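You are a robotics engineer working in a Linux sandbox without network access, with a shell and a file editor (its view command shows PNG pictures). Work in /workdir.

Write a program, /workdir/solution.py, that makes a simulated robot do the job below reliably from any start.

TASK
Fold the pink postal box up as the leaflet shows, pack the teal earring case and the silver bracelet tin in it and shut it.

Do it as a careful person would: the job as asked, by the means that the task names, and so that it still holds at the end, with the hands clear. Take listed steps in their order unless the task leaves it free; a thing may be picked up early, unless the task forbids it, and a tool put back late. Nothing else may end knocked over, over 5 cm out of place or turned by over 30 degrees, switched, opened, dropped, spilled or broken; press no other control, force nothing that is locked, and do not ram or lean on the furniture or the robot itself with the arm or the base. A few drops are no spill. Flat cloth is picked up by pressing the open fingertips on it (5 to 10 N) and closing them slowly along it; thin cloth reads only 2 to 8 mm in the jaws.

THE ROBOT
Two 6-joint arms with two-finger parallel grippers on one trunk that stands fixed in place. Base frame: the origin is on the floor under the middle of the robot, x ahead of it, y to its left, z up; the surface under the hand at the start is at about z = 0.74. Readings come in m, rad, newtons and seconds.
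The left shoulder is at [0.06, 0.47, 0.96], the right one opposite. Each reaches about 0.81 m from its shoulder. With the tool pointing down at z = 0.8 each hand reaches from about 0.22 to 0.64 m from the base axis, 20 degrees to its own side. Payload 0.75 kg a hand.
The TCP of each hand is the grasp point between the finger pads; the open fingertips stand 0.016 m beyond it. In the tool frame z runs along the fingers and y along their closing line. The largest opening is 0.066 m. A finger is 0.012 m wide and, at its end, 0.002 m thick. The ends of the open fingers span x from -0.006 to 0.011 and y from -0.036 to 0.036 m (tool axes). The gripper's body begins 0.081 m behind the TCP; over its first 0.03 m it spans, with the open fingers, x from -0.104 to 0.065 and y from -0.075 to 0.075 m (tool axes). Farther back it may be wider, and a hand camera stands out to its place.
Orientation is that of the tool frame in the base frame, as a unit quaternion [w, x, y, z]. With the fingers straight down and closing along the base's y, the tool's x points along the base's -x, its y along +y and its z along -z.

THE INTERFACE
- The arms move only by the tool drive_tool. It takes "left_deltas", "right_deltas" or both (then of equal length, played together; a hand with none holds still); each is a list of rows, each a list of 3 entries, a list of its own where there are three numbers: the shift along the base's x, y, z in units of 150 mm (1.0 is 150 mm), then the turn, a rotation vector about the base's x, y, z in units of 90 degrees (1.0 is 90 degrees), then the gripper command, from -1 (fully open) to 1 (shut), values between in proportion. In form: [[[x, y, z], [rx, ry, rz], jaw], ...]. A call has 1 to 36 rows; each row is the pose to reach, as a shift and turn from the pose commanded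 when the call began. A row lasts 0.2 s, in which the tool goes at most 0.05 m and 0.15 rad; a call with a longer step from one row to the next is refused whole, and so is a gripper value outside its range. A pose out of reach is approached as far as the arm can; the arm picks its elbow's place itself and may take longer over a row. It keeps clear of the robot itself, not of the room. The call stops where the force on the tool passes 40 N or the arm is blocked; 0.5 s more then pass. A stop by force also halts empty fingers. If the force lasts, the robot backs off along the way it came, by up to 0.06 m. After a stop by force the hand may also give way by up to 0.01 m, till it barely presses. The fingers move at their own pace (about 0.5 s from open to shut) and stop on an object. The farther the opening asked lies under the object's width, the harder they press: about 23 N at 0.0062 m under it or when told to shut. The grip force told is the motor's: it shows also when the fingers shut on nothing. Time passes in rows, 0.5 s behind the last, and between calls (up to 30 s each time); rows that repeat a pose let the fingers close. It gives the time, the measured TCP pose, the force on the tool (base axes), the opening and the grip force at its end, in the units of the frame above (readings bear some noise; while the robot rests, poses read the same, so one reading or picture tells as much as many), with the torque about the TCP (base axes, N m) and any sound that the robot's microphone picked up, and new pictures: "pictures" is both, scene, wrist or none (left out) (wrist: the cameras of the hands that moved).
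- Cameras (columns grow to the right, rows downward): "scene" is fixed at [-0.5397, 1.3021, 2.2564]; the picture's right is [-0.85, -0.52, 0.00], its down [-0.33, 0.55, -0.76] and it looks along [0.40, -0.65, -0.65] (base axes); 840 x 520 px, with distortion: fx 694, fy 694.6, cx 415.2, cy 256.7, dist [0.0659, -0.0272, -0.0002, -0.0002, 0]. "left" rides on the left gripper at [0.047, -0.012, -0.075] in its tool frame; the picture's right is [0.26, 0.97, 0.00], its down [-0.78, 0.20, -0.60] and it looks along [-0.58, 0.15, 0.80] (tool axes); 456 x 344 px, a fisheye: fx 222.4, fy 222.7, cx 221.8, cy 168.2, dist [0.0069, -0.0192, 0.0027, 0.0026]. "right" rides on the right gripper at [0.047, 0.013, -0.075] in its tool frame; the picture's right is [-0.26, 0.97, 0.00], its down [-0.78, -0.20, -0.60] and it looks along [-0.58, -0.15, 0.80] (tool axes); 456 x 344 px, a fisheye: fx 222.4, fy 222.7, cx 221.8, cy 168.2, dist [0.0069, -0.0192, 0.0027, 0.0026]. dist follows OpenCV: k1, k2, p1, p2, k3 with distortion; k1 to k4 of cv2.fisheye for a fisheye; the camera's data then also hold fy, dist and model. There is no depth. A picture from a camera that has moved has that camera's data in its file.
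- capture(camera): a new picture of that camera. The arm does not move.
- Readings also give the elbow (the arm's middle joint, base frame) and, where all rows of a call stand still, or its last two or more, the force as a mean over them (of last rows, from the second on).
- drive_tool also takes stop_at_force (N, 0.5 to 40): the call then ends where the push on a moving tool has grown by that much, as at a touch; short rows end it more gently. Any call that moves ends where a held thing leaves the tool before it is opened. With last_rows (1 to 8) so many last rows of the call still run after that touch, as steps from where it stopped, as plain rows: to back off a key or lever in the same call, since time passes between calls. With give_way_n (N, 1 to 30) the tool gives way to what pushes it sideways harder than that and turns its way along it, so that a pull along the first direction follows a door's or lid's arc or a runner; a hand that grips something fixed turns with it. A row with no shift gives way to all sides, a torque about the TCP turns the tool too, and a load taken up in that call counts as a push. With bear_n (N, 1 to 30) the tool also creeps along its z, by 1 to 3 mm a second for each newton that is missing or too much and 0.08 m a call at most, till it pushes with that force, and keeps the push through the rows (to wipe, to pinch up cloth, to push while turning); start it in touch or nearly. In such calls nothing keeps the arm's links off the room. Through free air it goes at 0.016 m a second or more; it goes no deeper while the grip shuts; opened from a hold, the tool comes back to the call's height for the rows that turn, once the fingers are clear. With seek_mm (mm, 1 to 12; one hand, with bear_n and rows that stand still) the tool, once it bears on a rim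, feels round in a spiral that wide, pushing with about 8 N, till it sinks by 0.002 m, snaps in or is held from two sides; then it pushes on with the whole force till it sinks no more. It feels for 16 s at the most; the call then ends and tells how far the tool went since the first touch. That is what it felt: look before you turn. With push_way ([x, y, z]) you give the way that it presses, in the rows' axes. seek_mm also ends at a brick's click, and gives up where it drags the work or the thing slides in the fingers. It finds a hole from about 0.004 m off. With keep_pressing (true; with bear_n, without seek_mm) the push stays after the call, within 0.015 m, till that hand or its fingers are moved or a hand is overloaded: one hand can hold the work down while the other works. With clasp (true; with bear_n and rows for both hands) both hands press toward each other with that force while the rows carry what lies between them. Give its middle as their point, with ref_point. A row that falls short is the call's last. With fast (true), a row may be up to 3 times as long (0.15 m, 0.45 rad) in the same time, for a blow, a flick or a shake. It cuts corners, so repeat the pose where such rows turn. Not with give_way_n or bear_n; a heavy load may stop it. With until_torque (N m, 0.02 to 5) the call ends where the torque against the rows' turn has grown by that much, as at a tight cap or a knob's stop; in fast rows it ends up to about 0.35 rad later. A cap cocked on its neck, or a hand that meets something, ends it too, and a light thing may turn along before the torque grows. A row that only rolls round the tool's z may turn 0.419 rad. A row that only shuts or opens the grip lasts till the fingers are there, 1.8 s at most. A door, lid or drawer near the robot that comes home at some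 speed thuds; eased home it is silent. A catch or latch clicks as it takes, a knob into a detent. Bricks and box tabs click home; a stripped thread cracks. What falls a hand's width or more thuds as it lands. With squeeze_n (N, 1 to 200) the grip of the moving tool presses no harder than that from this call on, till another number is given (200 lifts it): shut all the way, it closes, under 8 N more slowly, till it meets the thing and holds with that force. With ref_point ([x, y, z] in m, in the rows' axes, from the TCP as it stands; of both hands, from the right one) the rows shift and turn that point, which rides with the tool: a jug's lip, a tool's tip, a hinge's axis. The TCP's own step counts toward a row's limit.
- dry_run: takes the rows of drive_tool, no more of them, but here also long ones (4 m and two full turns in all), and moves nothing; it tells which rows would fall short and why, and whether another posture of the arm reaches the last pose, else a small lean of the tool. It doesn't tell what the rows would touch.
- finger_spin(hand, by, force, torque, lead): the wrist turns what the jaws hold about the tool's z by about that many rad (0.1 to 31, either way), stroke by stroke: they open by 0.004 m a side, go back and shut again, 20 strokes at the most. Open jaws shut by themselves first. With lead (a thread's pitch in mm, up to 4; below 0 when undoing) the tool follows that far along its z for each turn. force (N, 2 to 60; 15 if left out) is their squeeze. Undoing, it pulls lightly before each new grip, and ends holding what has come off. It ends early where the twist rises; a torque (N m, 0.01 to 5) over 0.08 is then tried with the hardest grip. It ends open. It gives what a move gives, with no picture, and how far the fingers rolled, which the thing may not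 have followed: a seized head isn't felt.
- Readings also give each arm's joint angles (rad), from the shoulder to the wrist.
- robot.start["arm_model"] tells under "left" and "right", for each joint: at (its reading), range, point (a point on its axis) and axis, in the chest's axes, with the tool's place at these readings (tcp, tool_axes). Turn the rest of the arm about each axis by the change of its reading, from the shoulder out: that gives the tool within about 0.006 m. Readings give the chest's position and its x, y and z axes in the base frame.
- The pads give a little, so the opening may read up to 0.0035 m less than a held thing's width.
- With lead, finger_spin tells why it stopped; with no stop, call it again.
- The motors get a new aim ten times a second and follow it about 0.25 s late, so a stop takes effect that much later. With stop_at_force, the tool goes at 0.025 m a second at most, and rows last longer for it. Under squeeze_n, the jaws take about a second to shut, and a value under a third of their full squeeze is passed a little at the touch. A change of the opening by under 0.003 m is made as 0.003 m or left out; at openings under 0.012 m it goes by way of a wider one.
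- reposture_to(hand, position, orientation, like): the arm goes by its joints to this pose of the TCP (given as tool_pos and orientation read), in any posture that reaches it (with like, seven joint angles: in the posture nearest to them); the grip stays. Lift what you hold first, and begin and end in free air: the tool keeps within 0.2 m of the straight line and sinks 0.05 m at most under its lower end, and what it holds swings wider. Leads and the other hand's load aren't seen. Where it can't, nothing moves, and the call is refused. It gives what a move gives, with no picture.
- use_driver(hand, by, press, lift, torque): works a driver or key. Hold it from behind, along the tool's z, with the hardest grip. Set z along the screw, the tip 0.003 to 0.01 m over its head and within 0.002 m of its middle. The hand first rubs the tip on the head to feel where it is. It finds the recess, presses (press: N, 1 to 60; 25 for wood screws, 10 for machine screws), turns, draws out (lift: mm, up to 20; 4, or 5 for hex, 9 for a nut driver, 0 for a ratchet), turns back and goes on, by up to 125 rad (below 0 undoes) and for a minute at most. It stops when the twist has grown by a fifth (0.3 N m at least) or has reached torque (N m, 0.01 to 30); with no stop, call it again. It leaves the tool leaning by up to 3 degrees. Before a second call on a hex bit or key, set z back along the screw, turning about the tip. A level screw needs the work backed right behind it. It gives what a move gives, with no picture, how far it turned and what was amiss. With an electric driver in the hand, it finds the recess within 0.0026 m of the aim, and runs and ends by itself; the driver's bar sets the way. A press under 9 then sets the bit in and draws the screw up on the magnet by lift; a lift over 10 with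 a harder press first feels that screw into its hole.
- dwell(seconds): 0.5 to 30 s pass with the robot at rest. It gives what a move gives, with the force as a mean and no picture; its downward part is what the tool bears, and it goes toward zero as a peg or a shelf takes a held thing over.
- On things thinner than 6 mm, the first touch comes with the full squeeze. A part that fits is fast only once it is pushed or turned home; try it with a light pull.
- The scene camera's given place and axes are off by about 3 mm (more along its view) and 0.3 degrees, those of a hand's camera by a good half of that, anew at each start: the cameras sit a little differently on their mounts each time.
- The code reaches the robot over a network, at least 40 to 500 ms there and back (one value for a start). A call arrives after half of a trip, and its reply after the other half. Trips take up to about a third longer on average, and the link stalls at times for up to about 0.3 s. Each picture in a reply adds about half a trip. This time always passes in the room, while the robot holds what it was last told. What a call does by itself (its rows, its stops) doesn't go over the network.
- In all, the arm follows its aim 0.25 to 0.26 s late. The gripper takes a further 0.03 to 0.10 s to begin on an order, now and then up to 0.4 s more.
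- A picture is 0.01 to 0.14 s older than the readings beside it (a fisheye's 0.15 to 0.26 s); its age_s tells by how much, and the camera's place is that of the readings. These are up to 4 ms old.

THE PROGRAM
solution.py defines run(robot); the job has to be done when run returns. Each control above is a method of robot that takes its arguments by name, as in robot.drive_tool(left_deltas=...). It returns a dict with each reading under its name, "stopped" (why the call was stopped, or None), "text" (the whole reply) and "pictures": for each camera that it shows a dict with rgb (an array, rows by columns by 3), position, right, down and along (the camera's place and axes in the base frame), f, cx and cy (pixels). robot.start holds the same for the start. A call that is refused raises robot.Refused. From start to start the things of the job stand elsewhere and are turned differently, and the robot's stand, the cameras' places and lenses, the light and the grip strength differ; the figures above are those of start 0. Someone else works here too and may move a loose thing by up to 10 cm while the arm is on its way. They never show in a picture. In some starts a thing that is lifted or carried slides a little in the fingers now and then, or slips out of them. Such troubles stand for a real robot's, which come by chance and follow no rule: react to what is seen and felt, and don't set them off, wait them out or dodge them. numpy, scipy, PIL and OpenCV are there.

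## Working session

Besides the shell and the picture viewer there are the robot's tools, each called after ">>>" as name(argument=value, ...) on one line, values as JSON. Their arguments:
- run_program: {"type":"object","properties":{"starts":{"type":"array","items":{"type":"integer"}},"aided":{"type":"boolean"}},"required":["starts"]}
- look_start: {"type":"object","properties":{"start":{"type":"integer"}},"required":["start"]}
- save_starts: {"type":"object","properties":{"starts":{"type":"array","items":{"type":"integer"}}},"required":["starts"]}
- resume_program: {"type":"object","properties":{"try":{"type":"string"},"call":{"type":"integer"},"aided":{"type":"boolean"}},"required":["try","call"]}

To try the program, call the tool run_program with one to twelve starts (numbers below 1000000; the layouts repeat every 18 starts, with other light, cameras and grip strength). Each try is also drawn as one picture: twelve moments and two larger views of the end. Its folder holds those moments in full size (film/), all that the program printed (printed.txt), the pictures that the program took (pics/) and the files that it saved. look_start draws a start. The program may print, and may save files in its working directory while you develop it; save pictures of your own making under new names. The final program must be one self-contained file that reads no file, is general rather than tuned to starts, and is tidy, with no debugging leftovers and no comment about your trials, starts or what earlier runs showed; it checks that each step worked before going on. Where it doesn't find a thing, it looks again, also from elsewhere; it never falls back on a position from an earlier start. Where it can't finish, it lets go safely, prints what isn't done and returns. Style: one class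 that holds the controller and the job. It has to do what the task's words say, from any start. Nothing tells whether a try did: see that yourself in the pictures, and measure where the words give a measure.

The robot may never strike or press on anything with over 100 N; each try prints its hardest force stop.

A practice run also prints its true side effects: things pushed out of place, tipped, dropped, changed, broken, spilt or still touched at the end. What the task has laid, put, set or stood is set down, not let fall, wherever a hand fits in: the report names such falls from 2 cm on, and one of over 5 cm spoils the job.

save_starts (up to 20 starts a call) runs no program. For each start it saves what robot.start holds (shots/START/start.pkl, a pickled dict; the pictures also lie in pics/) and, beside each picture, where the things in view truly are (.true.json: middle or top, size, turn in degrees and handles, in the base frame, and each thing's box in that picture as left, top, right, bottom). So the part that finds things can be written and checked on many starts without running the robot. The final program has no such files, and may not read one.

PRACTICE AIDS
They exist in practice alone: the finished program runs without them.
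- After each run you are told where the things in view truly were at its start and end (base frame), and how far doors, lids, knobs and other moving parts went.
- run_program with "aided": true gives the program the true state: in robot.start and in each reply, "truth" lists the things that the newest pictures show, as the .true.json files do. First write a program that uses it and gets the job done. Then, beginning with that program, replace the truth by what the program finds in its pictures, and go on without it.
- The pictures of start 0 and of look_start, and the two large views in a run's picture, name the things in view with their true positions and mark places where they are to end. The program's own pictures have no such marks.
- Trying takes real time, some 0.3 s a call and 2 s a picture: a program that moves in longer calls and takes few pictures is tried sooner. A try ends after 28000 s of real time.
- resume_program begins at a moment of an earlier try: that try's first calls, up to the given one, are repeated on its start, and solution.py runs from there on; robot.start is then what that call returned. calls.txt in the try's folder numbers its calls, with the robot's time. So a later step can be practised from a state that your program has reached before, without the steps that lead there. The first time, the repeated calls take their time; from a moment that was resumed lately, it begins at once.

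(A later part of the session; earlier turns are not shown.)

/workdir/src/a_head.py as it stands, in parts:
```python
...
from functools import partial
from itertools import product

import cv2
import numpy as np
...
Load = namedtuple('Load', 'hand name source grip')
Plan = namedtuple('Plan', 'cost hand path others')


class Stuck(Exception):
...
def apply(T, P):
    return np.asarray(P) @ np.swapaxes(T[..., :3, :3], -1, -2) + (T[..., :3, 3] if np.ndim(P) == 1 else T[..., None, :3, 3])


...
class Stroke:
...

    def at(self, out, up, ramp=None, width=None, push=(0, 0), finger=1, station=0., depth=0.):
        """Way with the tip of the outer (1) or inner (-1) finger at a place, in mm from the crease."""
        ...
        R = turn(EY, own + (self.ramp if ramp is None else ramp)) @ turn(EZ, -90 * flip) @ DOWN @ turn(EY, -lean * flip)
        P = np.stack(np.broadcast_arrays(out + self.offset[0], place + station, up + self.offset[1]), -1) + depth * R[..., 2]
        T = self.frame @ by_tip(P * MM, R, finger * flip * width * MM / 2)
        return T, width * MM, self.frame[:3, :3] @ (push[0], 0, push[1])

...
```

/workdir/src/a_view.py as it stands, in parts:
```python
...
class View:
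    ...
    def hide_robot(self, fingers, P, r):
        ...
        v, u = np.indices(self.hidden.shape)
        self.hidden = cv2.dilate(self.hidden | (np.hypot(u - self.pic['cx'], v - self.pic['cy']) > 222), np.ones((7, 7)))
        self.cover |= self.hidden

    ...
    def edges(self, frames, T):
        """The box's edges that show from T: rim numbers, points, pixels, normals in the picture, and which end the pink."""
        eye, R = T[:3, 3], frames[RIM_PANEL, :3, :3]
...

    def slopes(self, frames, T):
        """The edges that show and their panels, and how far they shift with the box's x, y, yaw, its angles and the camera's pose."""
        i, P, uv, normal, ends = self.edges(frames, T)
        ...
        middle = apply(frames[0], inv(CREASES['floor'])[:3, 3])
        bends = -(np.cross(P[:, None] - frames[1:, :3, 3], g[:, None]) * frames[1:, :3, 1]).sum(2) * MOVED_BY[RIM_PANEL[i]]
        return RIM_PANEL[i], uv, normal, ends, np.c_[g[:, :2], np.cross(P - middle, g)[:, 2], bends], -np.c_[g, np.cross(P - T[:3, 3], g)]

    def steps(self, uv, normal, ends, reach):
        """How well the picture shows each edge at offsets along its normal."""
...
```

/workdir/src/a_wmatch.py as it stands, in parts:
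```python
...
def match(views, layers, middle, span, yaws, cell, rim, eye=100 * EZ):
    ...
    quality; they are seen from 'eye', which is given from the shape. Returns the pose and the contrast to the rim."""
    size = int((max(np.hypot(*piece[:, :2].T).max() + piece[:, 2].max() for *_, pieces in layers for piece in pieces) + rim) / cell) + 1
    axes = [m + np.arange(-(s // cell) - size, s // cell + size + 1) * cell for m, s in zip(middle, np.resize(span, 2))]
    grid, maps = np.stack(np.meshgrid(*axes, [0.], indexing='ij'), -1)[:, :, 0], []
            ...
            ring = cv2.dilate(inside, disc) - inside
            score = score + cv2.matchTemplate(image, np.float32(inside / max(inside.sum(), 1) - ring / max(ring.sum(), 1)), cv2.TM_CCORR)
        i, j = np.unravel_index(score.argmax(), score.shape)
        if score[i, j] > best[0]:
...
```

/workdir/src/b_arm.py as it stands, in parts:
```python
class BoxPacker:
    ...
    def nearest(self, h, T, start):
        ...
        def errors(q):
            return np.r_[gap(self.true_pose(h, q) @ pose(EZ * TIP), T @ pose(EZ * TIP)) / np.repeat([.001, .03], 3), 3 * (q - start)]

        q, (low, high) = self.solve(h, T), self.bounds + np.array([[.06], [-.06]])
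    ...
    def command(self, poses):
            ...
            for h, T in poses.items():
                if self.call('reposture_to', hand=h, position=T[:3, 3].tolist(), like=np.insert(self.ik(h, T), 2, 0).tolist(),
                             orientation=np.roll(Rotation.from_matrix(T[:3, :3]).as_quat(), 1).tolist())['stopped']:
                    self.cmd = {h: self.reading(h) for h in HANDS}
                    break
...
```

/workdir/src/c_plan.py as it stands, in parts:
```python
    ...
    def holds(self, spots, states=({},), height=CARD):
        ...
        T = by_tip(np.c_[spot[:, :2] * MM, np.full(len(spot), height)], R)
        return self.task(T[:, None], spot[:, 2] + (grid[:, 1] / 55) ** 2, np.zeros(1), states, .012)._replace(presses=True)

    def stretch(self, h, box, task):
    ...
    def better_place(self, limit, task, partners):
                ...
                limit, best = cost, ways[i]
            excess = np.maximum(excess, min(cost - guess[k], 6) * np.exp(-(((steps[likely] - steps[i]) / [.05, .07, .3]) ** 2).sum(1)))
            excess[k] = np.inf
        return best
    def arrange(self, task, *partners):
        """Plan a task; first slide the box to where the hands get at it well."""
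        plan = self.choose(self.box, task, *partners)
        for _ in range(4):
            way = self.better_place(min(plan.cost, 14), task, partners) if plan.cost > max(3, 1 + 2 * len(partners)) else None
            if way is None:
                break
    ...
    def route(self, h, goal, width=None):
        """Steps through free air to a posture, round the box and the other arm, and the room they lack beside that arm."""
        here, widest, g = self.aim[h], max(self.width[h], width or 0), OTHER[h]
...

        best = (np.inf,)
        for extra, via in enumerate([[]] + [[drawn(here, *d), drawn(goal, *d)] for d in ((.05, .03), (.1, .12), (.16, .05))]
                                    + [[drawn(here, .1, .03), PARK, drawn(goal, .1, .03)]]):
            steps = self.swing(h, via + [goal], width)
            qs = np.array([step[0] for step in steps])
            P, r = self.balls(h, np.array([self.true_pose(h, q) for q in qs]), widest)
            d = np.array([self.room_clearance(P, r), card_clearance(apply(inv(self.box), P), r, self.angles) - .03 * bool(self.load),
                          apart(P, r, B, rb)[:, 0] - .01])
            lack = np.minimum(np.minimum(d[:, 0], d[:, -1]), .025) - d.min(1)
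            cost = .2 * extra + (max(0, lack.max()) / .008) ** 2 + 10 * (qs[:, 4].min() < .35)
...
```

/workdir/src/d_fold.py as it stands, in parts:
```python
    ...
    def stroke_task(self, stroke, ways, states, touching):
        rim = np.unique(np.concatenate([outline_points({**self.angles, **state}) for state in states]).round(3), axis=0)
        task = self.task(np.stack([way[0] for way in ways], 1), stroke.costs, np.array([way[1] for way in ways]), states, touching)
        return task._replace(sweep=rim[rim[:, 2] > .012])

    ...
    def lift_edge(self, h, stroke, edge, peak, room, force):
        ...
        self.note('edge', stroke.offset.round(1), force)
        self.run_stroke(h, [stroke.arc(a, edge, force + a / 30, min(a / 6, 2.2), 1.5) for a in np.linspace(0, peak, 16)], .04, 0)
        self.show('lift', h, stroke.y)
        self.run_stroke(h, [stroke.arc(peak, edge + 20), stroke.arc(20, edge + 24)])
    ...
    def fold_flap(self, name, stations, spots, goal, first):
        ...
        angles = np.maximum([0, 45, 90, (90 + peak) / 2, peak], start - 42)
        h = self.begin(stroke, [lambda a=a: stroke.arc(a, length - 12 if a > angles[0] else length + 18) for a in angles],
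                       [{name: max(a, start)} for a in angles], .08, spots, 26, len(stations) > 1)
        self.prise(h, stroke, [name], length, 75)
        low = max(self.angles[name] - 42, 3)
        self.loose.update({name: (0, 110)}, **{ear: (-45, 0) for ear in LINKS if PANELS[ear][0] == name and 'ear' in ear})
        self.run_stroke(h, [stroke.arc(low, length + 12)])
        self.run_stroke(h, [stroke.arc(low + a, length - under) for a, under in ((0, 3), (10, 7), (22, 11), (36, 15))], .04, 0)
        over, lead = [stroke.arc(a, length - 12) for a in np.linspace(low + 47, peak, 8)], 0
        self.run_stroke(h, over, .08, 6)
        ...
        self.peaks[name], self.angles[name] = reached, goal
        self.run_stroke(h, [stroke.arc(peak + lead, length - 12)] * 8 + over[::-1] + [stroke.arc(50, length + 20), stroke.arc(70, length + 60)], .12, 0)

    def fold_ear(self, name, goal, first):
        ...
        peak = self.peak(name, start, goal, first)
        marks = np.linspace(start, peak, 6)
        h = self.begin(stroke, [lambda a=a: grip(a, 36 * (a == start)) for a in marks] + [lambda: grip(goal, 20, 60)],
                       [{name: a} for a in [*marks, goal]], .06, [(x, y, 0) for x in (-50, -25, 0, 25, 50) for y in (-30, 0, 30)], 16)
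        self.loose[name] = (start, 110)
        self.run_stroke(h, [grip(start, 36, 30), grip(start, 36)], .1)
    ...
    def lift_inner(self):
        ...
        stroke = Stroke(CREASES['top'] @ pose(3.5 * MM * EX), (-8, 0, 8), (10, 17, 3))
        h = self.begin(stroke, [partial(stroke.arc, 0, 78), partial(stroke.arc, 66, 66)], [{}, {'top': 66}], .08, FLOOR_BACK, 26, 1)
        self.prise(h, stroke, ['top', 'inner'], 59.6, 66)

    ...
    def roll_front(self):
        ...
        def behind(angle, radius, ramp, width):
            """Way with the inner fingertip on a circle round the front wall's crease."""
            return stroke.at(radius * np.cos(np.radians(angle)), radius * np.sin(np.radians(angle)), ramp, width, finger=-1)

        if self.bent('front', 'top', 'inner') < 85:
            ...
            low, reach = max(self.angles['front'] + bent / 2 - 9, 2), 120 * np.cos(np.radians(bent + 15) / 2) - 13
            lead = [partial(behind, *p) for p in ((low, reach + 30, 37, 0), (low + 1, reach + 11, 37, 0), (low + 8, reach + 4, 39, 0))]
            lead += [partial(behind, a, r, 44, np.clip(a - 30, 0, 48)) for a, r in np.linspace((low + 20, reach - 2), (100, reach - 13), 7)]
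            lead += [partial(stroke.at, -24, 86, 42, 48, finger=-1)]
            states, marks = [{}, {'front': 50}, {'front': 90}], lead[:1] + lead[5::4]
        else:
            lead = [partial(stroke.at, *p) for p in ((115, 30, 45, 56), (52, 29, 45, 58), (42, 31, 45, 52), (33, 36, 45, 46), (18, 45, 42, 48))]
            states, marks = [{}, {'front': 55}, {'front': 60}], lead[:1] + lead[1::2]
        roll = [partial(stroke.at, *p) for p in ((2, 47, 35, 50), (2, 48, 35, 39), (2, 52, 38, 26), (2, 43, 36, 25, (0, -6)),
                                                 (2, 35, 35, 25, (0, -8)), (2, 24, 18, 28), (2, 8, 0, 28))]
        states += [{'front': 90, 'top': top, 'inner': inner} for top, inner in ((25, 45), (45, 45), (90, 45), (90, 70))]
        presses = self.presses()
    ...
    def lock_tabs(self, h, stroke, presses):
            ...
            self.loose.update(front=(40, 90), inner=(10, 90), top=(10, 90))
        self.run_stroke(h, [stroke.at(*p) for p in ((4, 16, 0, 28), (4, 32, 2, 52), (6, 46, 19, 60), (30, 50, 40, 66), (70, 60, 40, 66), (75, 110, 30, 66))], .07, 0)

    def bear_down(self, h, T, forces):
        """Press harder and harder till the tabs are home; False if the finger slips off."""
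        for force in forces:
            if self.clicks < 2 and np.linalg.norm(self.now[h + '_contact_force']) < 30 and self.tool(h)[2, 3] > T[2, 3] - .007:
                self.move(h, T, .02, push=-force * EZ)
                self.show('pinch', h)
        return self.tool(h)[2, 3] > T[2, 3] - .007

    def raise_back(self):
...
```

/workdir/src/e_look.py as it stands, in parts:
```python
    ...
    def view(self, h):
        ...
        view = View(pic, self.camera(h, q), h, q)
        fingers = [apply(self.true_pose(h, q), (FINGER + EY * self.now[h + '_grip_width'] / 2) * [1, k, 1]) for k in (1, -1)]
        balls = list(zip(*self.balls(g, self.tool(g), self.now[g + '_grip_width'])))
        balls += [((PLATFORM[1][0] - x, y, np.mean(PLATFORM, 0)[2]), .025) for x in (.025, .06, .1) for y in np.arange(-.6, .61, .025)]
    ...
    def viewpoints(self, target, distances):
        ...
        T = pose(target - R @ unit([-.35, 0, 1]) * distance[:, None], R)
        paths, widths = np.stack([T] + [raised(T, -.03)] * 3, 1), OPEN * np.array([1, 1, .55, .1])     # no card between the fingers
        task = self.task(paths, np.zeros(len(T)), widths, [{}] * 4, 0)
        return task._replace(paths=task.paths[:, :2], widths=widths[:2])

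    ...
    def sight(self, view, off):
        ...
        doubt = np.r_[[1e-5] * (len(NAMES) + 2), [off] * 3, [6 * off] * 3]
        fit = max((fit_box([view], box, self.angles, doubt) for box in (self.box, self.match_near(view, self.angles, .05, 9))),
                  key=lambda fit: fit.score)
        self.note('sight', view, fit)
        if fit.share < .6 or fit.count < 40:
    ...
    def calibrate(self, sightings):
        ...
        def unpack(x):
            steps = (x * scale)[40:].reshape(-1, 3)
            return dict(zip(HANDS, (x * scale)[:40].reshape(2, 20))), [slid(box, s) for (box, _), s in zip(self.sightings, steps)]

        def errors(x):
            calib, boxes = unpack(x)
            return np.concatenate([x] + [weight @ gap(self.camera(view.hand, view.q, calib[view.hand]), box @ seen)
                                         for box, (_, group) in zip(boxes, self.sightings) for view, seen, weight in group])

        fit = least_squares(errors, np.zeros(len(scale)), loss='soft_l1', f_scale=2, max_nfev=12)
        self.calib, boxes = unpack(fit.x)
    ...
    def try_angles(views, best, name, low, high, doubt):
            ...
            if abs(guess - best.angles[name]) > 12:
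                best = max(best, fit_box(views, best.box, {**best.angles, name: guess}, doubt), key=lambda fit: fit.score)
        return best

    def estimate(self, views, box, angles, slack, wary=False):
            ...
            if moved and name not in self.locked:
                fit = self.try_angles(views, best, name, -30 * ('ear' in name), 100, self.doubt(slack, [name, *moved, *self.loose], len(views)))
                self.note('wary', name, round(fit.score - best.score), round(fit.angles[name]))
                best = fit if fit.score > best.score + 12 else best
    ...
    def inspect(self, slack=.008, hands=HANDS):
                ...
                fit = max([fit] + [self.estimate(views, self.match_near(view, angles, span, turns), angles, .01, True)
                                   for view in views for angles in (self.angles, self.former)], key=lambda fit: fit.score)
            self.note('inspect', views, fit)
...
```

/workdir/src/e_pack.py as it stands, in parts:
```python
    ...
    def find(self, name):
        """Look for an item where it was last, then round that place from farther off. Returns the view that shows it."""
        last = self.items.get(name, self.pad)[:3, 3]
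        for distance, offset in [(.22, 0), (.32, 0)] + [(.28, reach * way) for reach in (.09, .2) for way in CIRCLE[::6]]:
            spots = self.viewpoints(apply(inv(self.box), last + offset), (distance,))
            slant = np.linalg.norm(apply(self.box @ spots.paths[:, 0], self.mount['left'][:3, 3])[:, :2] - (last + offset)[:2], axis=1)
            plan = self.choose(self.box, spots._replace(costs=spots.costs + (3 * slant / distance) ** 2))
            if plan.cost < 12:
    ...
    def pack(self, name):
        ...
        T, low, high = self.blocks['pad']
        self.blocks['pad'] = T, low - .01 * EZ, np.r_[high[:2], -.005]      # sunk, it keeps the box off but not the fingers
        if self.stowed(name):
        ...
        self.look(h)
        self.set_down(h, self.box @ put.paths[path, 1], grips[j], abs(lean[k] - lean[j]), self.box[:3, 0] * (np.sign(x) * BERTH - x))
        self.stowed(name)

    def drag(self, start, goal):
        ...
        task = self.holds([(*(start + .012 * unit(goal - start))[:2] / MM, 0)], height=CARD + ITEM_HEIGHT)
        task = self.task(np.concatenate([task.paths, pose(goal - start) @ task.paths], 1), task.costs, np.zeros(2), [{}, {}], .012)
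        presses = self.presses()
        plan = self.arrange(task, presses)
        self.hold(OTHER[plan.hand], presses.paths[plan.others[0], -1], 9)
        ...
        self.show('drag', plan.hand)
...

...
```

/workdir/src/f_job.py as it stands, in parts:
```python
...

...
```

```bash
cd /workdir && cat > /tmp/x.py <<'EOF'
from ed import sub
sub('a_view.py', """The box's edges that show from T: rim numbers, points, pixels, normals in the picture, and which end the pink.""", """The edges that show from T: rim numbers, points, pixels, normals in the picture, and which end the pink.""")
sub('a_view.py', """The edges that show and their panels, and how far they shift with the box's x, y, yaw, its angles and the camera's pose.""", """The edges that show, and how far they shift with the box's x, y, yaw and angles and the camera's pose.""")
sub('c_plan.py', """Steps through free air to a posture, round the box and the other arm, and the room they lack beside that arm.""", """Steps to a posture, round the box and the other arm, and the room that they lack beside that arm.""")
sub('e_pack.py', """Look for an item where it was last, then round that place from farther off. Returns the view that shows it.""", """Look for an item where it was last, then round that place from farther off; returns the view of it.""")
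sub('e_pack.py', """Look for an item, and count it as packed if it lies on the box's floor, clear of the wings' and the flap's way.""", """Look for an item, and count it as packed if it lies on the box's floor, clear of wings and flap.""")
sub('e_pack.py', """      # sunk, it keeps the box off but not the fingers""", """      # sunk: it bars the box, not the fingers""")
sub('e_look.py', """        paths, widths = np.stack([T] + [raised(T, -.03)] * 3, 1), OPEN * np.array([1, 1, .55, .1])     # no card between the fingers
        task = self.task(paths, np.zeros(len(T)), widths, [{}] * 4, 0)
""", """        widths = OPEN * np.array([1, 1, .55, .1])       # the narrow ones keep card from between the fingers
        task = self.task(np.stack([T] + [raised(T, -.03)] * 3, 1), np.zeros(len(T)), widths, [{}] * 4, 0)
""")
sub('a_head.py', """    return np.asarray(P) @ np.swapaxes(T[..., :3, :3], -1, -2) + (T[..., :3, 3] if np.ndim(P) == 1 else T[..., None, :3, 3])
""", """    origin = T[..., :3, 3] if np.ndim(P) == 1 else T[..., None, :3, 3]
    return np.asarray(P) @ np.swapaxes(T[..., :3, :3], -1, -2) + origin
""")
sub('a_head.py', """        P = np.stack(np.broadcast_arrays(out + self.offset[0], place + station, up + self.offset[1]), -1) + depth * R[..., 2]
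        T = self.frame @ by_tip(P * MM, R,""", """        P = np.stack(np.broadcast_arrays(out + self.offset[0], place, up + self.offset[1]), -1) + depth * R[..., 2]
        T = self.frame @ by_tip(P * MM, R,""")
sub('a_head.py', "finger=1, station=0., depth=0.", "finger=1, depth=0.")
sub('a_view.py', """        self.cover = cv2.dilate(cv2.morphologyEx(np.uint8(self.dark), cv2.MORPH_OPEN, np.ones((5, 5))), np.ones((5, 5))) \\
            | cv2.erode(np.uint8((full.min(-1) > .93) & (np.abs(self.red) < .08)), np.ones((11, 11)))
""", """        blank = cv2.erode(np.uint8((full.min(-1) > .93) & (np.abs(self.red) < .08)), np.ones((11, 11)))
        self.cover = cv2.dilate(cv2.erode(np.uint8(self.dark), np.ones((5, 5))), np.ones((9, 9))) | blank
""")
sub('a_view.py', """        self.hidden = cv2.dilate(self.hidden | (np.hypot(u - self.pic['cx'], v - self.pic['cy']) > 222), np.ones((7, 7)))
""", """        corners = np.hypot(u - self.pic['cx'], v - self.pic['cy']) > self.pic['f']
        self.hidden = cv2.dilate(self.hidden | corners, np.ones((7, 7)))
""")
sub('a_view.py', """        bends = -(np.cross(P[:, None] - frames[1:, :3, 3], g[:, None]) * frames[1:, :3, 1]).sum(2) * MOVED_BY[RIM_PANEL[i]]
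        return RIM_PANEL[i], uv, normal, ends, np.c_[g[:, :2], np.cross(P - middle, g)[:, 2], bends], -np.c_[g, np.cross(P - T[:3, 3], g)]
""", """        bends = -(np.cross(P[:, None] - frames[1:, :3, 3], g[:, None]) * frames[1:, :3, 1]).sum(2)
        by_box = np.c_[g[:, :2], np.cross(P - middle, g)[:, 2], bends * MOVED_BY[RIM_PANEL[i]]]
        return RIM_PANEL[i], uv, normal, ends, by_box, -np.c_[g, np.cross(P - T[:3, 3], g)]
""")
sub('a_wmatch.py', """    size = int((max(np.hypot(*piece[:, :2].T).max() + piece[:, 2].max() for *_, pieces in layers for piece in pieces) + rim) / cell) + 1
""", """    radius = max(np.hypot(*piece[:, :2].T).max() + piece[:, 2].max() for *_, pieces in layers for piece in pieces)
    size = int((radius + rim) / cell) + 1
""")
sub('a_wmatch.py', """            score = score + cv2.matchTemplate(image, np.float32(inside / max(inside.sum(), 1) - ring / max(ring.sum(), 1)), cv2.TM_CCORR)
""", """            template = np.float32(inside / max(inside.sum(), 1) - ring / max(ring.sum(), 1))
            score = score + cv2.matchTemplate(image, template, cv2.TM_CCORR)
""")
sub('b_arm.py', """            return np.r_[gap(self.true_pose(h, q) @ pose(EZ * TIP), T @ pose(EZ * TIP)) / np.repeat([.001, .03], 3), 3 * (q - start)]
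""", """            off = gap(self.true_pose(h, q) @ pose(EZ * TIP), T @ pose(EZ * TIP))
            return np.r_[off / np.repeat([.001, .03], 3), 3 * (q - start)]
""")
sub('b_arm.py', """                if self.call('reposture_to', hand=h, position=T[:3, 3].tolist(), like=np.insert(self.ik(h, T), 2, 0).tolist(),
                             orientation=np.roll(Rotation.from_matrix(T[:3, :3]).as_quat(), 1).tolist())['stopped']:
""", """                goal = dict(position=T[:3, 3].tolist(), like=np.insert(self.ik(h, T), 2, 0).tolist(),
                            orientation=np.roll(Rotation.from_matrix(T[:3, :3]).as_quat(), 1).tolist())
                if self.call('reposture_to', hand=h, **goal)['stopped']:
""")
sub('c_plan.py', """        return self.task(T[:, None], spot[:, 2] + (grid[:, 1] / 55) ** 2, np.zeros(1), states, .012)._replace(presses=True)
""", """        task = self.task(T[:, None], spot[:, 2] + (grid[:, 1] / 55) ** 2, np.zeros(1), states, .012)
        return task._replace(presses=True)
""")
sub('c_plan.py', """                total = other + (0 if partner.coupling is None else partner.coupling[top][:, fair]) \\
                    + self.crowding(h, box @ task.paths[top], task.widths, g, box @ partner.paths[fair, -1], partner.widths[-1])
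""", """                T, U = box @ task.paths[top], box @ partner.paths[fair, -1]
                total = other + self.crowding(h, T, task.widths, g, U, partner.widths[-1])
                if partner.coupling is not None:
                    total += partner.coupling[top][:, fair]
""")
sub('c_plan.py', """            excess = np.maximum(excess, min(cost - guess[k], 6) * np.exp(-(((steps[likely] - steps[i]) / [.05, .07, .3]) ** 2).sum(1)))
""", """            alike = np.exp(-(((steps[likely] - steps[i]) / [.05, .07, .3]) ** 2).sum(1))
            excess = np.maximum(excess, min(cost - guess[k], 6) * alike)
""")
sub('c_plan.py', """        plan = self.choose(self.box, task, *partners)
        for _ in range(4):
            way = self.better_place(min(plan.cost, 14), task, partners) if plan.cost > max(3, 1 + 2 * len(partners)) else None
""", """        plan, fair = self.choose(self.box, task, *partners), max(3, 1 + 2 * len(partners))
        for _ in range(4):
            way = self.better_place(min(plan.cost, 14), task, partners) if plan.cost > fair else None
""")
sub('c_plan.py', """        best = (np.inf,)
        for extra, via in enumerate([[]] + [[drawn(here, *d), drawn(goal, *d)] for d in ((.05, .03), (.1, .12), (.16, .05))]
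                                    + [[drawn(here, .1, .03), PARK, drawn(goal, .1, .03)]]):
""", """        best, detours = (np.inf,), [[drawn(here, *d), drawn(goal, *d)] for d in ((.05, .03), (.1, .12), (.16, .05))]
        for extra, via in enumerate([[], *detours, [drawn(here, .1, .03), PARK, drawn(goal, .1, .03)]]):
""")
sub('c_plan.py', """            d = np.array([self.room_clearance(P, r), card_clearance(apply(inv(self.box), P), r, self.angles) - .03 * bool(self.load),
                          apart(P, r, B, rb)[:, 0] - .01])
""", """            card = card_clearance(apply(inv(self.box), P), r, self.angles) - .03 * bool(self.load)
            d = np.array([self.room_clearance(P, r), card, apart(P, r, B, rb)[:, 0] - .01])
""")
sub('d_fold.py', """        task = self.task(np.stack([way[0] for way in ways], 1), stroke.costs, np.array([way[1] for way in ways]), states, touching)
""", """        poses, widths, _ = zip(*ways)
        task = self.task(np.stack(poses, 1), stroke.costs, np.array(widths), states, touching)
""")
sub('d_fold.py', """        self.run_stroke(h, [stroke.arc(a, edge, force + a / 30, min(a / 6, 2.2), 1.5) for a in np.linspace(0, peak, 16)], .04, 0)
""", """        rise = [stroke.arc(a, edge, force + a / 30, min(a / 6, 2.2), 1.5) for a in np.linspace(0, peak, 16)]
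        self.run_stroke(h, rise, .04, 0)
""")
sub('d_fold.py', """        h = self.begin(stroke, [lambda a=a: stroke.arc(a, length - 12 if a > angles[0] else length + 18) for a in angles],
                       [{name: max(a, start)} for a in angles], .08, spots, 26, len(stations) > 1)
""", """        marks = [partial(stroke.arc, a, length - 12 if a > angles[0] else length + 18) for a in angles]
        h = self.begin(stroke, marks, [{name: max(a, start)} for a in angles], .08, spots, 26, len(stations) > 1)
""")
sub('d_fold.py', """        self.loose.update({name: (0, 110)}, **{ear: (-45, 0) for ear in LINKS if PANELS[ear][0] == name and 'ear' in ear})
        self.run_stroke(h, [stroke.arc(low, length + 12)])
        self.run_stroke(h, [stroke.arc(low + a, length - under) for a, under in ((0, 3), (10, 7), (22, 11), (36, 15))], .04, 0)
""", """        self.loose[name] = (0, 110)
        self.loose.update({ear: (-45, 0) for ear in LINKS if PANELS[ear][0] == name and 'ear' in ear})
        under = [stroke.arc(low + a, length - depth) for a, depth in ((0, 3), (10, 7), (22, 11), (36, 15))]
        self.run_stroke(h, [stroke.arc(low, length + 12)])
        self.run_stroke(h, under, .04, 0)
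""")
sub('d_fold.py', """        self.run_stroke(h, [stroke.arc(peak + lead, length - 12)] * 8 + over[::-1] + [stroke.arc(50, length + 20), stroke.arc(70, length + 60)], .12, 0)
""", """        away = [stroke.arc(50, length + 20), stroke.arc(70, length + 60)]
        self.run_stroke(h, [stroke.arc(peak + lead, length - 12)] * 8 + over[::-1] + away, .12, 0)
""")
sub('d_fold.py', """        marks = np.linspace(start, peak, 6)
        h = self.begin(stroke, [lambda a=a: grip(a, 36 * (a == start)) for a in marks] + [lambda: grip(goal, 20, 60)],
                       [{name: a} for a in [*marks, goal]], .06, [(x, y, 0) for x in (-50, -25, 0, 25, 50) for y in (-30, 0, 30)], 16)
""", """        angles = np.linspace(start, peak, 6)
        marks = [partial(grip, a, 36 * (a == start)) for a in angles] + [partial(grip, goal, 20, 60)]
        spots = [(x, y, 0) for x in (-50, -25, 0, 25, 50) for y in (-30, 0, 30)]
        h = self.begin(stroke, marks, [{name: a} for a in [*angles, goal]], .06, spots, 16)
""")
sub('d_fold.py', """        h = self.begin(stroke, [partial(stroke.arc, 0, 78), partial(stroke.arc, 66, 66)], [{}, {'top': 66}], .08, FLOOR_BACK, 26, 1)
""", """        marks = [partial(stroke.arc, 0, 78), partial(stroke.arc, 66, 66)]
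        h = self.begin(stroke, marks, [{}, {'top': 66}], .08, FLOOR_BACK, 26, 1)
""")
sub('d_fold.py', """            return stroke.at(radius * np.cos(np.radians(angle)), radius * np.sin(np.radians(angle)), ramp, width, finger=-1)
""", """            a = np.radians(angle)
            return stroke.at(radius * np.cos(a), radius * np.sin(a), ramp, width, finger=-1)
""")
sub('d_fold.py', """            lead = [partial(behind, *p) for p in ((low, reach + 30, 37, 0), (low + 1, reach + 11, 37, 0), (low + 8, reach + 4, 39, 0))]
            lead += [partial(behind, a, r, 44, np.clip(a - 30, 0, 48)) for a, r in np.linspace((low + 20, reach - 2), (100, reach - 13), 7)]
""", """            under = ((0, 30, 37), (1, 11, 37), (8, 4, 39))
            rise = np.linspace((low + 20, reach - 2), (100, reach - 13), 7)
            lead = [partial(behind, low + a, reach + r, ramp, 0) for a, r, ramp in under]
            lead += [partial(behind, a, r, 44, np.clip(a - 30, 0, 48)) for a, r in rise]
""")
sub('d_fold.py', """            lead = [partial(stroke.at, *p) for p in ((115, 30, 45, 56), (52, 29, 45, 58), (42, 31, 45, 52), (33, 36, 45, 46), (18, 45, 42, 48))]
""", """            lead = [partial(stroke.at, *p) for p in (
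                (115, 30, 45, 56), (52, 29, 45, 58), (42, 31, 45, 52), (33, 36, 45, 46), (18, 45, 42, 48))]
""")
sub('d_fold.py', """        roll = [partial(stroke.at, *p) for p in ((2, 47, 35, 50), (2, 48, 35, 39), (2, 52, 38, 26), (2, 43, 36, 25, (0, -6)),
                                                 (2, 35, 35, 25, (0, -8)), (2, 24, 18, 28), (2, 8, 0, 28))]
""", """        roll = [partial(stroke.at, 2, *p) for p in ((47, 35, 50), (48, 35, 39), (52, 38, 26), (43, 36, 25, (0, -6)),
                                                    (35, 35, 25, (0, -8)), (24, 18, 28), (8, 0, 28))]
""")
sub('d_fold.py', """        self.run_stroke(h, [stroke.at(*p) for p in ((4, 16, 0, 28), (4, 32, 2, 52), (6, 46, 19, 60), (30, 50, 40, 66), (70, 60, 40, 66), (75, 110, 30, 66))], .07, 0)
""", """        away = ((4, 16, 0, 28), (4, 32, 2, 52), (6, 46, 19, 60), (30, 50, 40, 66), (70, 60, 40, 66), (75, 110, 30, 66))
        self.run_stroke(h, [stroke.at(*p) for p in away], .07, 0)
""")
sub('d_fold.py', """        for force in forces:
            if self.clicks < 2 and np.linalg.norm(self.now[h + '_contact_force']) < 30 and self.tool(h)[2, 3] > T[2, 3] - .007:
                self.move(h, T, .02, push=-force * EZ)
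                self.show('pinch', h)
        return self.tool(h)[2, 3] > T[2, 3] - .007
""", """        floor = T[2, 3] - .007
        for force in forces:
            if self.clicks < 2 and np.linalg.norm(self.now[h + '_contact_force']) < 30 and self.tool(h)[2, 3] > floor:
                self.move(h, T, .02, push=-force * EZ)
                self.show('pinch', h)
        return self.tool(h)[2, 3] > floor
""")
sub('e_look.py', """        fingers = [apply(self.true_pose(h, q), (FINGER + EY * self.now[h + '_grip_width'] / 2) * [1, k, 1]) for k in (1, -1)]
""", """        finger = FINGER + EY * self.now[h + '_grip_width'] / 2
        fingers = [apply(self.true_pose(h, q), finger * [1, k, 1]) for k in (1, -1)]
""")
sub('e_look.py', """                fit = self.try_angles(views, best, name, -30 * ('ear' in name), 100, self.doubt(slack, [name, *moved, *self.loose], len(views)))
""", """                doubt = self.doubt(slack, [name, *moved, *self.loose], len(views))
                fit = self.try_angles(views, best, name, -30 * ('ear' in name), 100, doubt)
""")
sub('e_look.py', """            if other.share > fit.share + .15 and other.score > fit.score + 25 and np.linalg.norm(gap(other.box, self.box)) > .015 \\
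                    or fit.share < .25 and fit.count > 40 * fit.share and len(self.mishaps[h]) < 2:
""", """            better = other.share > fit.share + .15 and other.score > fit.score + 25
            missing = fit.share < .25 and fit.count > 40 * fit.share and len(self.mishaps[h]) < 2
            if missing or better and np.linalg.norm(gap(other.box, self.box)) > .015:
""")
sub('e_look.py', """                best = max(best, fit_box(views, best.box, {**best.angles, name: guess}, doubt), key=lambda fit: fit.score)
""", """                best = max(best, fit_box(views, best.box, {**best.angles, name: guess}, doubt), key=SCORE)
""")
sub('e_look.py', """        fit = max((fit_box([view], box, self.angles, doubt) for box in (self.box, self.match_near(view, self.angles, .05, 9))),
                  key=lambda fit: fit.score)
""", """        guesses = self.box, self.match_near(view, self.angles, .05, 9)
        fit = max((fit_box([view], box, self.angles, doubt) for box in guesses), key=SCORE)
""")
sub('e_look.py', "(self.angles, self.former)], key=lambda fit: fit.score)", "(self.angles, self.former)], key=SCORE)")
sub('a_head.py', """Plan = namedtuple('Plan', 'cost hand path others')
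""", """Plan = namedtuple('Plan', 'cost hand path others')
SCORE = attrgetter('score')
""")
sub('a_head.py', "from itertools import product\n", "from itertools import product\nfrom operator import attrgetter\n")
sub('e_look.py', """            return dict(zip(HANDS, (x * scale)[:40].reshape(2, 20))), [slid(box, s) for (box, _), s in zip(self.sightings, steps)]
""", """            boxes = [slid(box, step) for (box, _), step in zip(self.sightings, steps)]
            return dict(zip(HANDS, (x * scale)[:40].reshape(2, 20))), boxes
""")
sub('e_look.py', """            return np.concatenate([x] + [weight @ gap(self.camera(view.hand, view.q, calib[view.hand]), box @ seen)
                                         for box, (_, group) in zip(boxes, self.sightings) for view, seen, weight in group])
""", """            return np.concatenate([x] + [weight @ gap(self.camera(view.hand, view.q, calib[view.hand]), box @ seen)
                                         for box, (_, group) in zip(boxes, self.sightings)
                                         for view, seen, weight in group])
""")
sub('e_pack.py', """        for distance, offset in [(.22, 0), (.32, 0)] + [(.28, reach * way) for reach in (.09, .2) for way in CIRCLE[::6]]:
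            spots = self.viewpoints(apply(inv(self.box), last + offset), (distance,))
            slant = np.linalg.norm(apply(self.box @ spots.paths[:, 0], self.mount['left'][:3, 3])[:, :2] - (last + offset)[:2], axis=1)
""", """        around = [(.28, last + reach * way) for reach in (.09, .2) for way in CIRCLE[::6]]
        for distance, target in [(.22, last), (.32, last), *around]:
            spots = self.viewpoints(apply(inv(self.box), target), (distance,))
            eyes = apply(self.box @ spots.paths[:, 0], self.mount['left'][:3, 3])
            slant = np.linalg.norm((eyes - target)[:, :2], axis=1)
""")
sub('e_pack.py', """        self.set_down(h, self.box @ put.paths[path, 1], grips[j], abs(lean[k] - lean[j]), self.box[:3, 0] * (np.sign(x) * BERTH - x))
""", """        inward = self.box[:3, 0] * (np.sign(x) * BERTH - x)
        self.set_down(h, self.box @ put.paths[path, 1], grips[j], abs(lean[k] - lean[j]), inward)
""")
sub('e_pack.py', """        task = self.task(np.concatenate([task.paths, pose(goal - start) @ task.paths], 1), task.costs, np.zeros(2), [{}, {}], .012)
        presses = self.presses()
""", """        paths = np.concatenate([task.paths, pose(goal - start) @ task.paths], 1)
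        task, presses = self.task(paths, task.costs, np.zeros(2), [{}, {}], .012), self.presses()
""")
sub('e_pack.py', """        self.move(plan.hand, self.box @ task.paths[plan.path, 1], .02, push=self.box[:3, :3] @ (2 * unit(goal - start) - 4 * EZ))
""", """        self.run_stroke(plan.hand, [(task.paths[plan.path, 1], 0., 2 * unit(goal - start) - 4 * EZ)], .02)
""")
sub('e_shut.py', """        tuck = self.stroke_task(tucker, [tucker.at(3, 50, 50), aside(), aloft(), on_flap(44, 35, **half, flap=flap - 12),
                                         on_flap(36, 35, **home)], [half] * 4 + [home, {'back': 90, 'lid': 38}], .03)
        plan = self.arrange(push, tuck._replace(coupling=((pusher.grid[push.picks, :1] + tucker.grid[tuck.picks, 0]) / 10) ** 2))
""", """        ways = tucker.at(3, 50, 50), aside(), aloft(), on_flap(44, 35, **half, flap=flap - 12), on_flap(36, 35, **home)
        tuck = self.stroke_task(tucker, ways, [half] * 4 + [home, {'back': 90, 'lid': 38}], .03)
        askew = pusher.grid[push.picks, :1] + tucker.grid[tuck.picks, 0]
        plan = self.arrange(push, tuck._replace(coupling=(askew / 10) ** 2))
""")
sub('f_job.py', """        paths = pose([(.01 * EZ - .04 * T[:3, 2], .06 * (EZ - T[:3, 2]))] + [(shift / 3, shift) for shift in shifts]) @ T
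        P, r = self.balls(h, paths, width)
        card = card_clearance(apply(inv(self.box), P), r, self.angles)
        cost = (np.maximum(0, .015 - self.room_clearance(P, r)) / .01) ** 2 + (np.maximum(0, -card) / .02) ** 2 \\
            + self.crowding(h, paths.reshape(-1, 1, 4, 4), width, g, self.tool(g)[None], self.width[g]).reshape(-1, 2) / 2 \\
            + np.minimum(self.posture_cost(self.ik(h, paths)) / 5, 3)
""", """        paths = pose([(.01 * EZ - .04 * T[:3, 2], .06 * (EZ - T[:3, 2]))] + [(d / 3, d) for d in shifts]) @ T
        P, r = self.balls(h, paths, width)
        card = card_clearance(apply(inv(self.box), P), r, self.angles)
        crowding = self.crowding(h, paths.reshape(-1, 1, 4, 4), width, g, self.tool(g)[None], self.width[g])
        cost = (np.maximum(0, .015 - self.room_clearance(P, r)) / .01) ** 2 + (np.maximum(0, -card) / .02) ** 2 \\
            + crowding.reshape(-1, 2) / 2 + np.minimum(self.posture_cost(self.ik(h, paths)) / 5, 3)
""")
sub('f_job.py', """        for (_, mark), (ear, least, goal, first) in product(far[::-1], (('back ear', 82, 90, 163), ('front ear', 78, 85, 155))):
            yield 'turning an ear in', reaches(least, ear + mark), partial(self.fold_ear, ear + mark, goal, first)
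""", """        for _, mark in far[::-1]:
            for ear, least, goal, first in (('back ear', 82, 90, 163), ('front ear', 78, 85, 155)):
                yield 'turning an ear in', reaches(least, ear + mark), partial(self.fold_ear, ear + mark, goal, first)
""")
sub('f_job.py', """reaches(88, 'wing' + mark), partial(""", """reaches(88, 'wing' + mark), \\
                partial(""")
sub('f_job.py', """reaches(42, 'flap'), partial(""", """reaches(42, 'flap'), \\
            partial(""")
sub('f_job.py', """        yield 'shutting the lid', reaches(176, 'back', 'lid'), lambda: self.press_lid() if reaches(160, 'back', 'lid')() else self.shut()
""", """        tucked, home = (reaches(least, 'back', 'lid') for least in (160, 176))
        yield 'shutting the lid', home, lambda: self.press_lid() if tucked() else self.shut()
""")
EOF
PYTHONPATH=dev python3 /tmp/x.py; grep -n "station=" src/*.py; grep -n '.\{121,\}' src/*.py | grep -v "self.note\|self.show" | sed 's/^src.//' | cut -c1-200; python3 -c "
import pickle,glob
print([round(pickle.load(open(f,'rb'))['pictures']['left']['f']) for f in glob.glob('shots/*/start.pkl')])"
```

```text
a_head.py:69:           ('front ear', 'side', (116, -58.2), (0, -1), [(143, -58.2), (89, -58.2), (89, -117), (134, -117), (143, -103)]),
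a_view.py:79:        slope = sum(k * np.hypot(*np.gradient(cv2.GaussianBlur(a, (0, 0), 1))) for a, k in ((self.light, 8), (self.blue, 25)))
b_arm.py:151:            reply = self.send({h: (rows + rows[-1:] * n)[:n] for h, rows in tracks.items()}, **(options if last else {}))
b_arm.py:192:        steps = [(q, self.width[h] if width is None or i < len(qs) / 3 else width, np.zeros(3)) for i, q in enumerate(qs[1:], 1)]
c_plan.py:123:            return min(sum(costs(g, slid(self.box, step), t).min() for g, t in zip((h, OTHER[h], OTHER[h]), few)) for h in task.hands)
d_fold.py:47:        ways = [stroke.at(-3.4 if wall == 'front' else 35 / np.tan(np.radians(self.angles[wall])), 42, finger=0, depth=16)[0]
e_look.py:16:        balls += [((PLATFORM[1][0] - x, y, np.mean(PLATFORM, 0)[2]), .025) for x in (.025, .06, .1) for y in np.arange(-.6, .61, .025)]
e_look.py:49:        rim = [piece for k in (-.5, .5) for piece in (oblong(k * DESK[0], 0, .008, DESK[1]), oblong(0, k * DESK[1], DESK[0], .008))]
e_look.py:50:        return match(views, [(View.edginess, TABLE, rim)], (.6, 0), (.25, .45), np.radians(np.arange(-60, 61)), .007, .025)
e_look.py:59:                aims = {h: pose((x, -SIDE[h] * y, 1.1), turn(EZ, -SIDE[h] * yaw) @ turn(-EY, tilt) @ DOWN) for h in HANDS}
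e_look.py:62:            self.box, contrast = self.match_box(views, self.angles, (.45, 0), (.3, .55), np.radians(np.arange(0, 360, 5)), .008)
e_look.py:85:        corners = [apply(self.box, oblong(0, 0, .19, .14)), apply(self.box, np.outer((-.13, .17), EY)), apply(self.pad, oblong(0, 0, *PAD[:2]))]
e_look.py:96:        tilt, azimuth, roll, distance = np.array(list(product((5, 20, 35, 50), range(0, 360, 30), range(0, 360, 30), distances))).T
e_look.py:167:        angles = [12 if name in loose else 2 if self.angles[name] and name not in self.locked else .01 for name in LINKS]
e_pack.py:67:        beside = [-np.sign(T[0, 3]) * np.clip(ITEM_WIDTH + .011 - abs(T[0, 3]), BERTH, .046) for T in self.packed.values()]
[222, 222, 222, 222, 222, 222, 222, 222, 222, 222, 222, 222, 222, 222, 222, 222, 222, 222]
```

```bash
cd /workdir; ls; ls src; wc -l src/*.py; grep -n '.\{121,\}' src/*.py | grep -v "self.note\|self.show"
```

```text
bak
d.sh
dev
e.sh
pics
runs
s.sh
shots
snaps
solution.py
src
start0
a_head.py
a_view.py
a_wmatch.py
b_arm.py
c_plan.py
d_fold.py
e_look.py
e_pack.py
e_shut.py
f_job.py
z_run.py
   225 src/a_head.py
   201 src/a_view.py
    43 src/a_wmatch.py
   226 src/b_arm.py
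   215 src/c_plan.py
   300 src/d_fold.py
   253 src/e_look.py
   159 src/e_pack.py
   118 src/e_shut.py
   117 src/f_job.py
     4 src/z_run.py
  1861 total
src/a_head.py:69:           ('front ear', 'side', (116, -58.2), (0, -1), [(143, -58.2), (89, -58.2), (89, -117), (134, -117), (143, -103)]),
src/a_view.py:79:        slope = sum(k * np.hypot(*np.gradient(cv2.GaussianBlur(a, (0, 0), 1))) for a, k in ((self.light, 8), (self.blue, 25)))
src/b_arm.py:151:            reply = self.send({h: (rows + rows[-1:] * n)[:n] for h, rows in tracks.items()}, **(options if last else {}))
src/b_arm.py:192:        steps = [(q, self.width[h] if width is None or i < len(qs) / 3 else width, np.zeros(3)) for i, q in enumerate(qs[1:], 1)]
src/c_plan.py:123:            return min(sum(costs(g, slid(self.box, step), t).min() for g, t in zip((h, OTHER[h], OTHER[h]), few)) for h in task.hands)
src/d_fold.py:47:        ways = [stroke.at(-3.4 if wall == 'front' else 35 / np.tan(np.radians(self.angles[wall])), 42, finger=0, depth=16)[0]
src/e_look.py:16:        balls += [((PLATFORM[1][0] - x, y, np.mean(PLATFORM, 0)[2]), .025) for x in (.025, .06, .1) for y in np.arange(-.6, .61, .025)]
src/e_look.py:49:        rim = [piece for k in (-.5, .5) for piece in (oblong(k * DESK[0], 0, .008, DESK[1]), oblong(0, k * DESK[1], DESK[0], .008))]
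src/e_look.py:50:        return match(views, [(View.edginess, TABLE, rim)], (.6, 0), (.25, .45), np.radians(np.arange(-60, 61)), .007, .025)
src/e_look.py:59:                aims = {h: pose((x, -SIDE[h] * y, 1.1), turn(EZ, -SIDE[h] * yaw) @ turn(-EY, tilt) @ DOWN) for h in HANDS}
src/e_look.py:62:            self.box, contrast = self.match_box(views, self.angles, (.45, 0), (.3, .55), np.radians(np.arange(0, 360, 5)), .008)
src/e_look.py:85:        corners = [apply(self.box, oblong(0, 0, .19, .14)), apply(self.box, np.outer((-.13, .17), EY)), apply(self.pad, oblong(0, 0, *PAD[:2]))]
src/e_look.py:96:        tilt, azimuth, roll, distance = np.array(list(product((5, 20, 35, 50), range(0, 360, 30), range(0, 360, 30), distances))).T
src/e_look.py:167:        angles = [12 if name in loose else 2 if self.angles[name] and name not in self.locked else .01 for name in LINKS]
src/e_pack.py:67:        beside = [-np.sign(T[0, 3]) * np.clip(ITEM_WIDTH + .011 - abs(T[0, 3]), BERTH, .046) for T in self.packed.values()]
```

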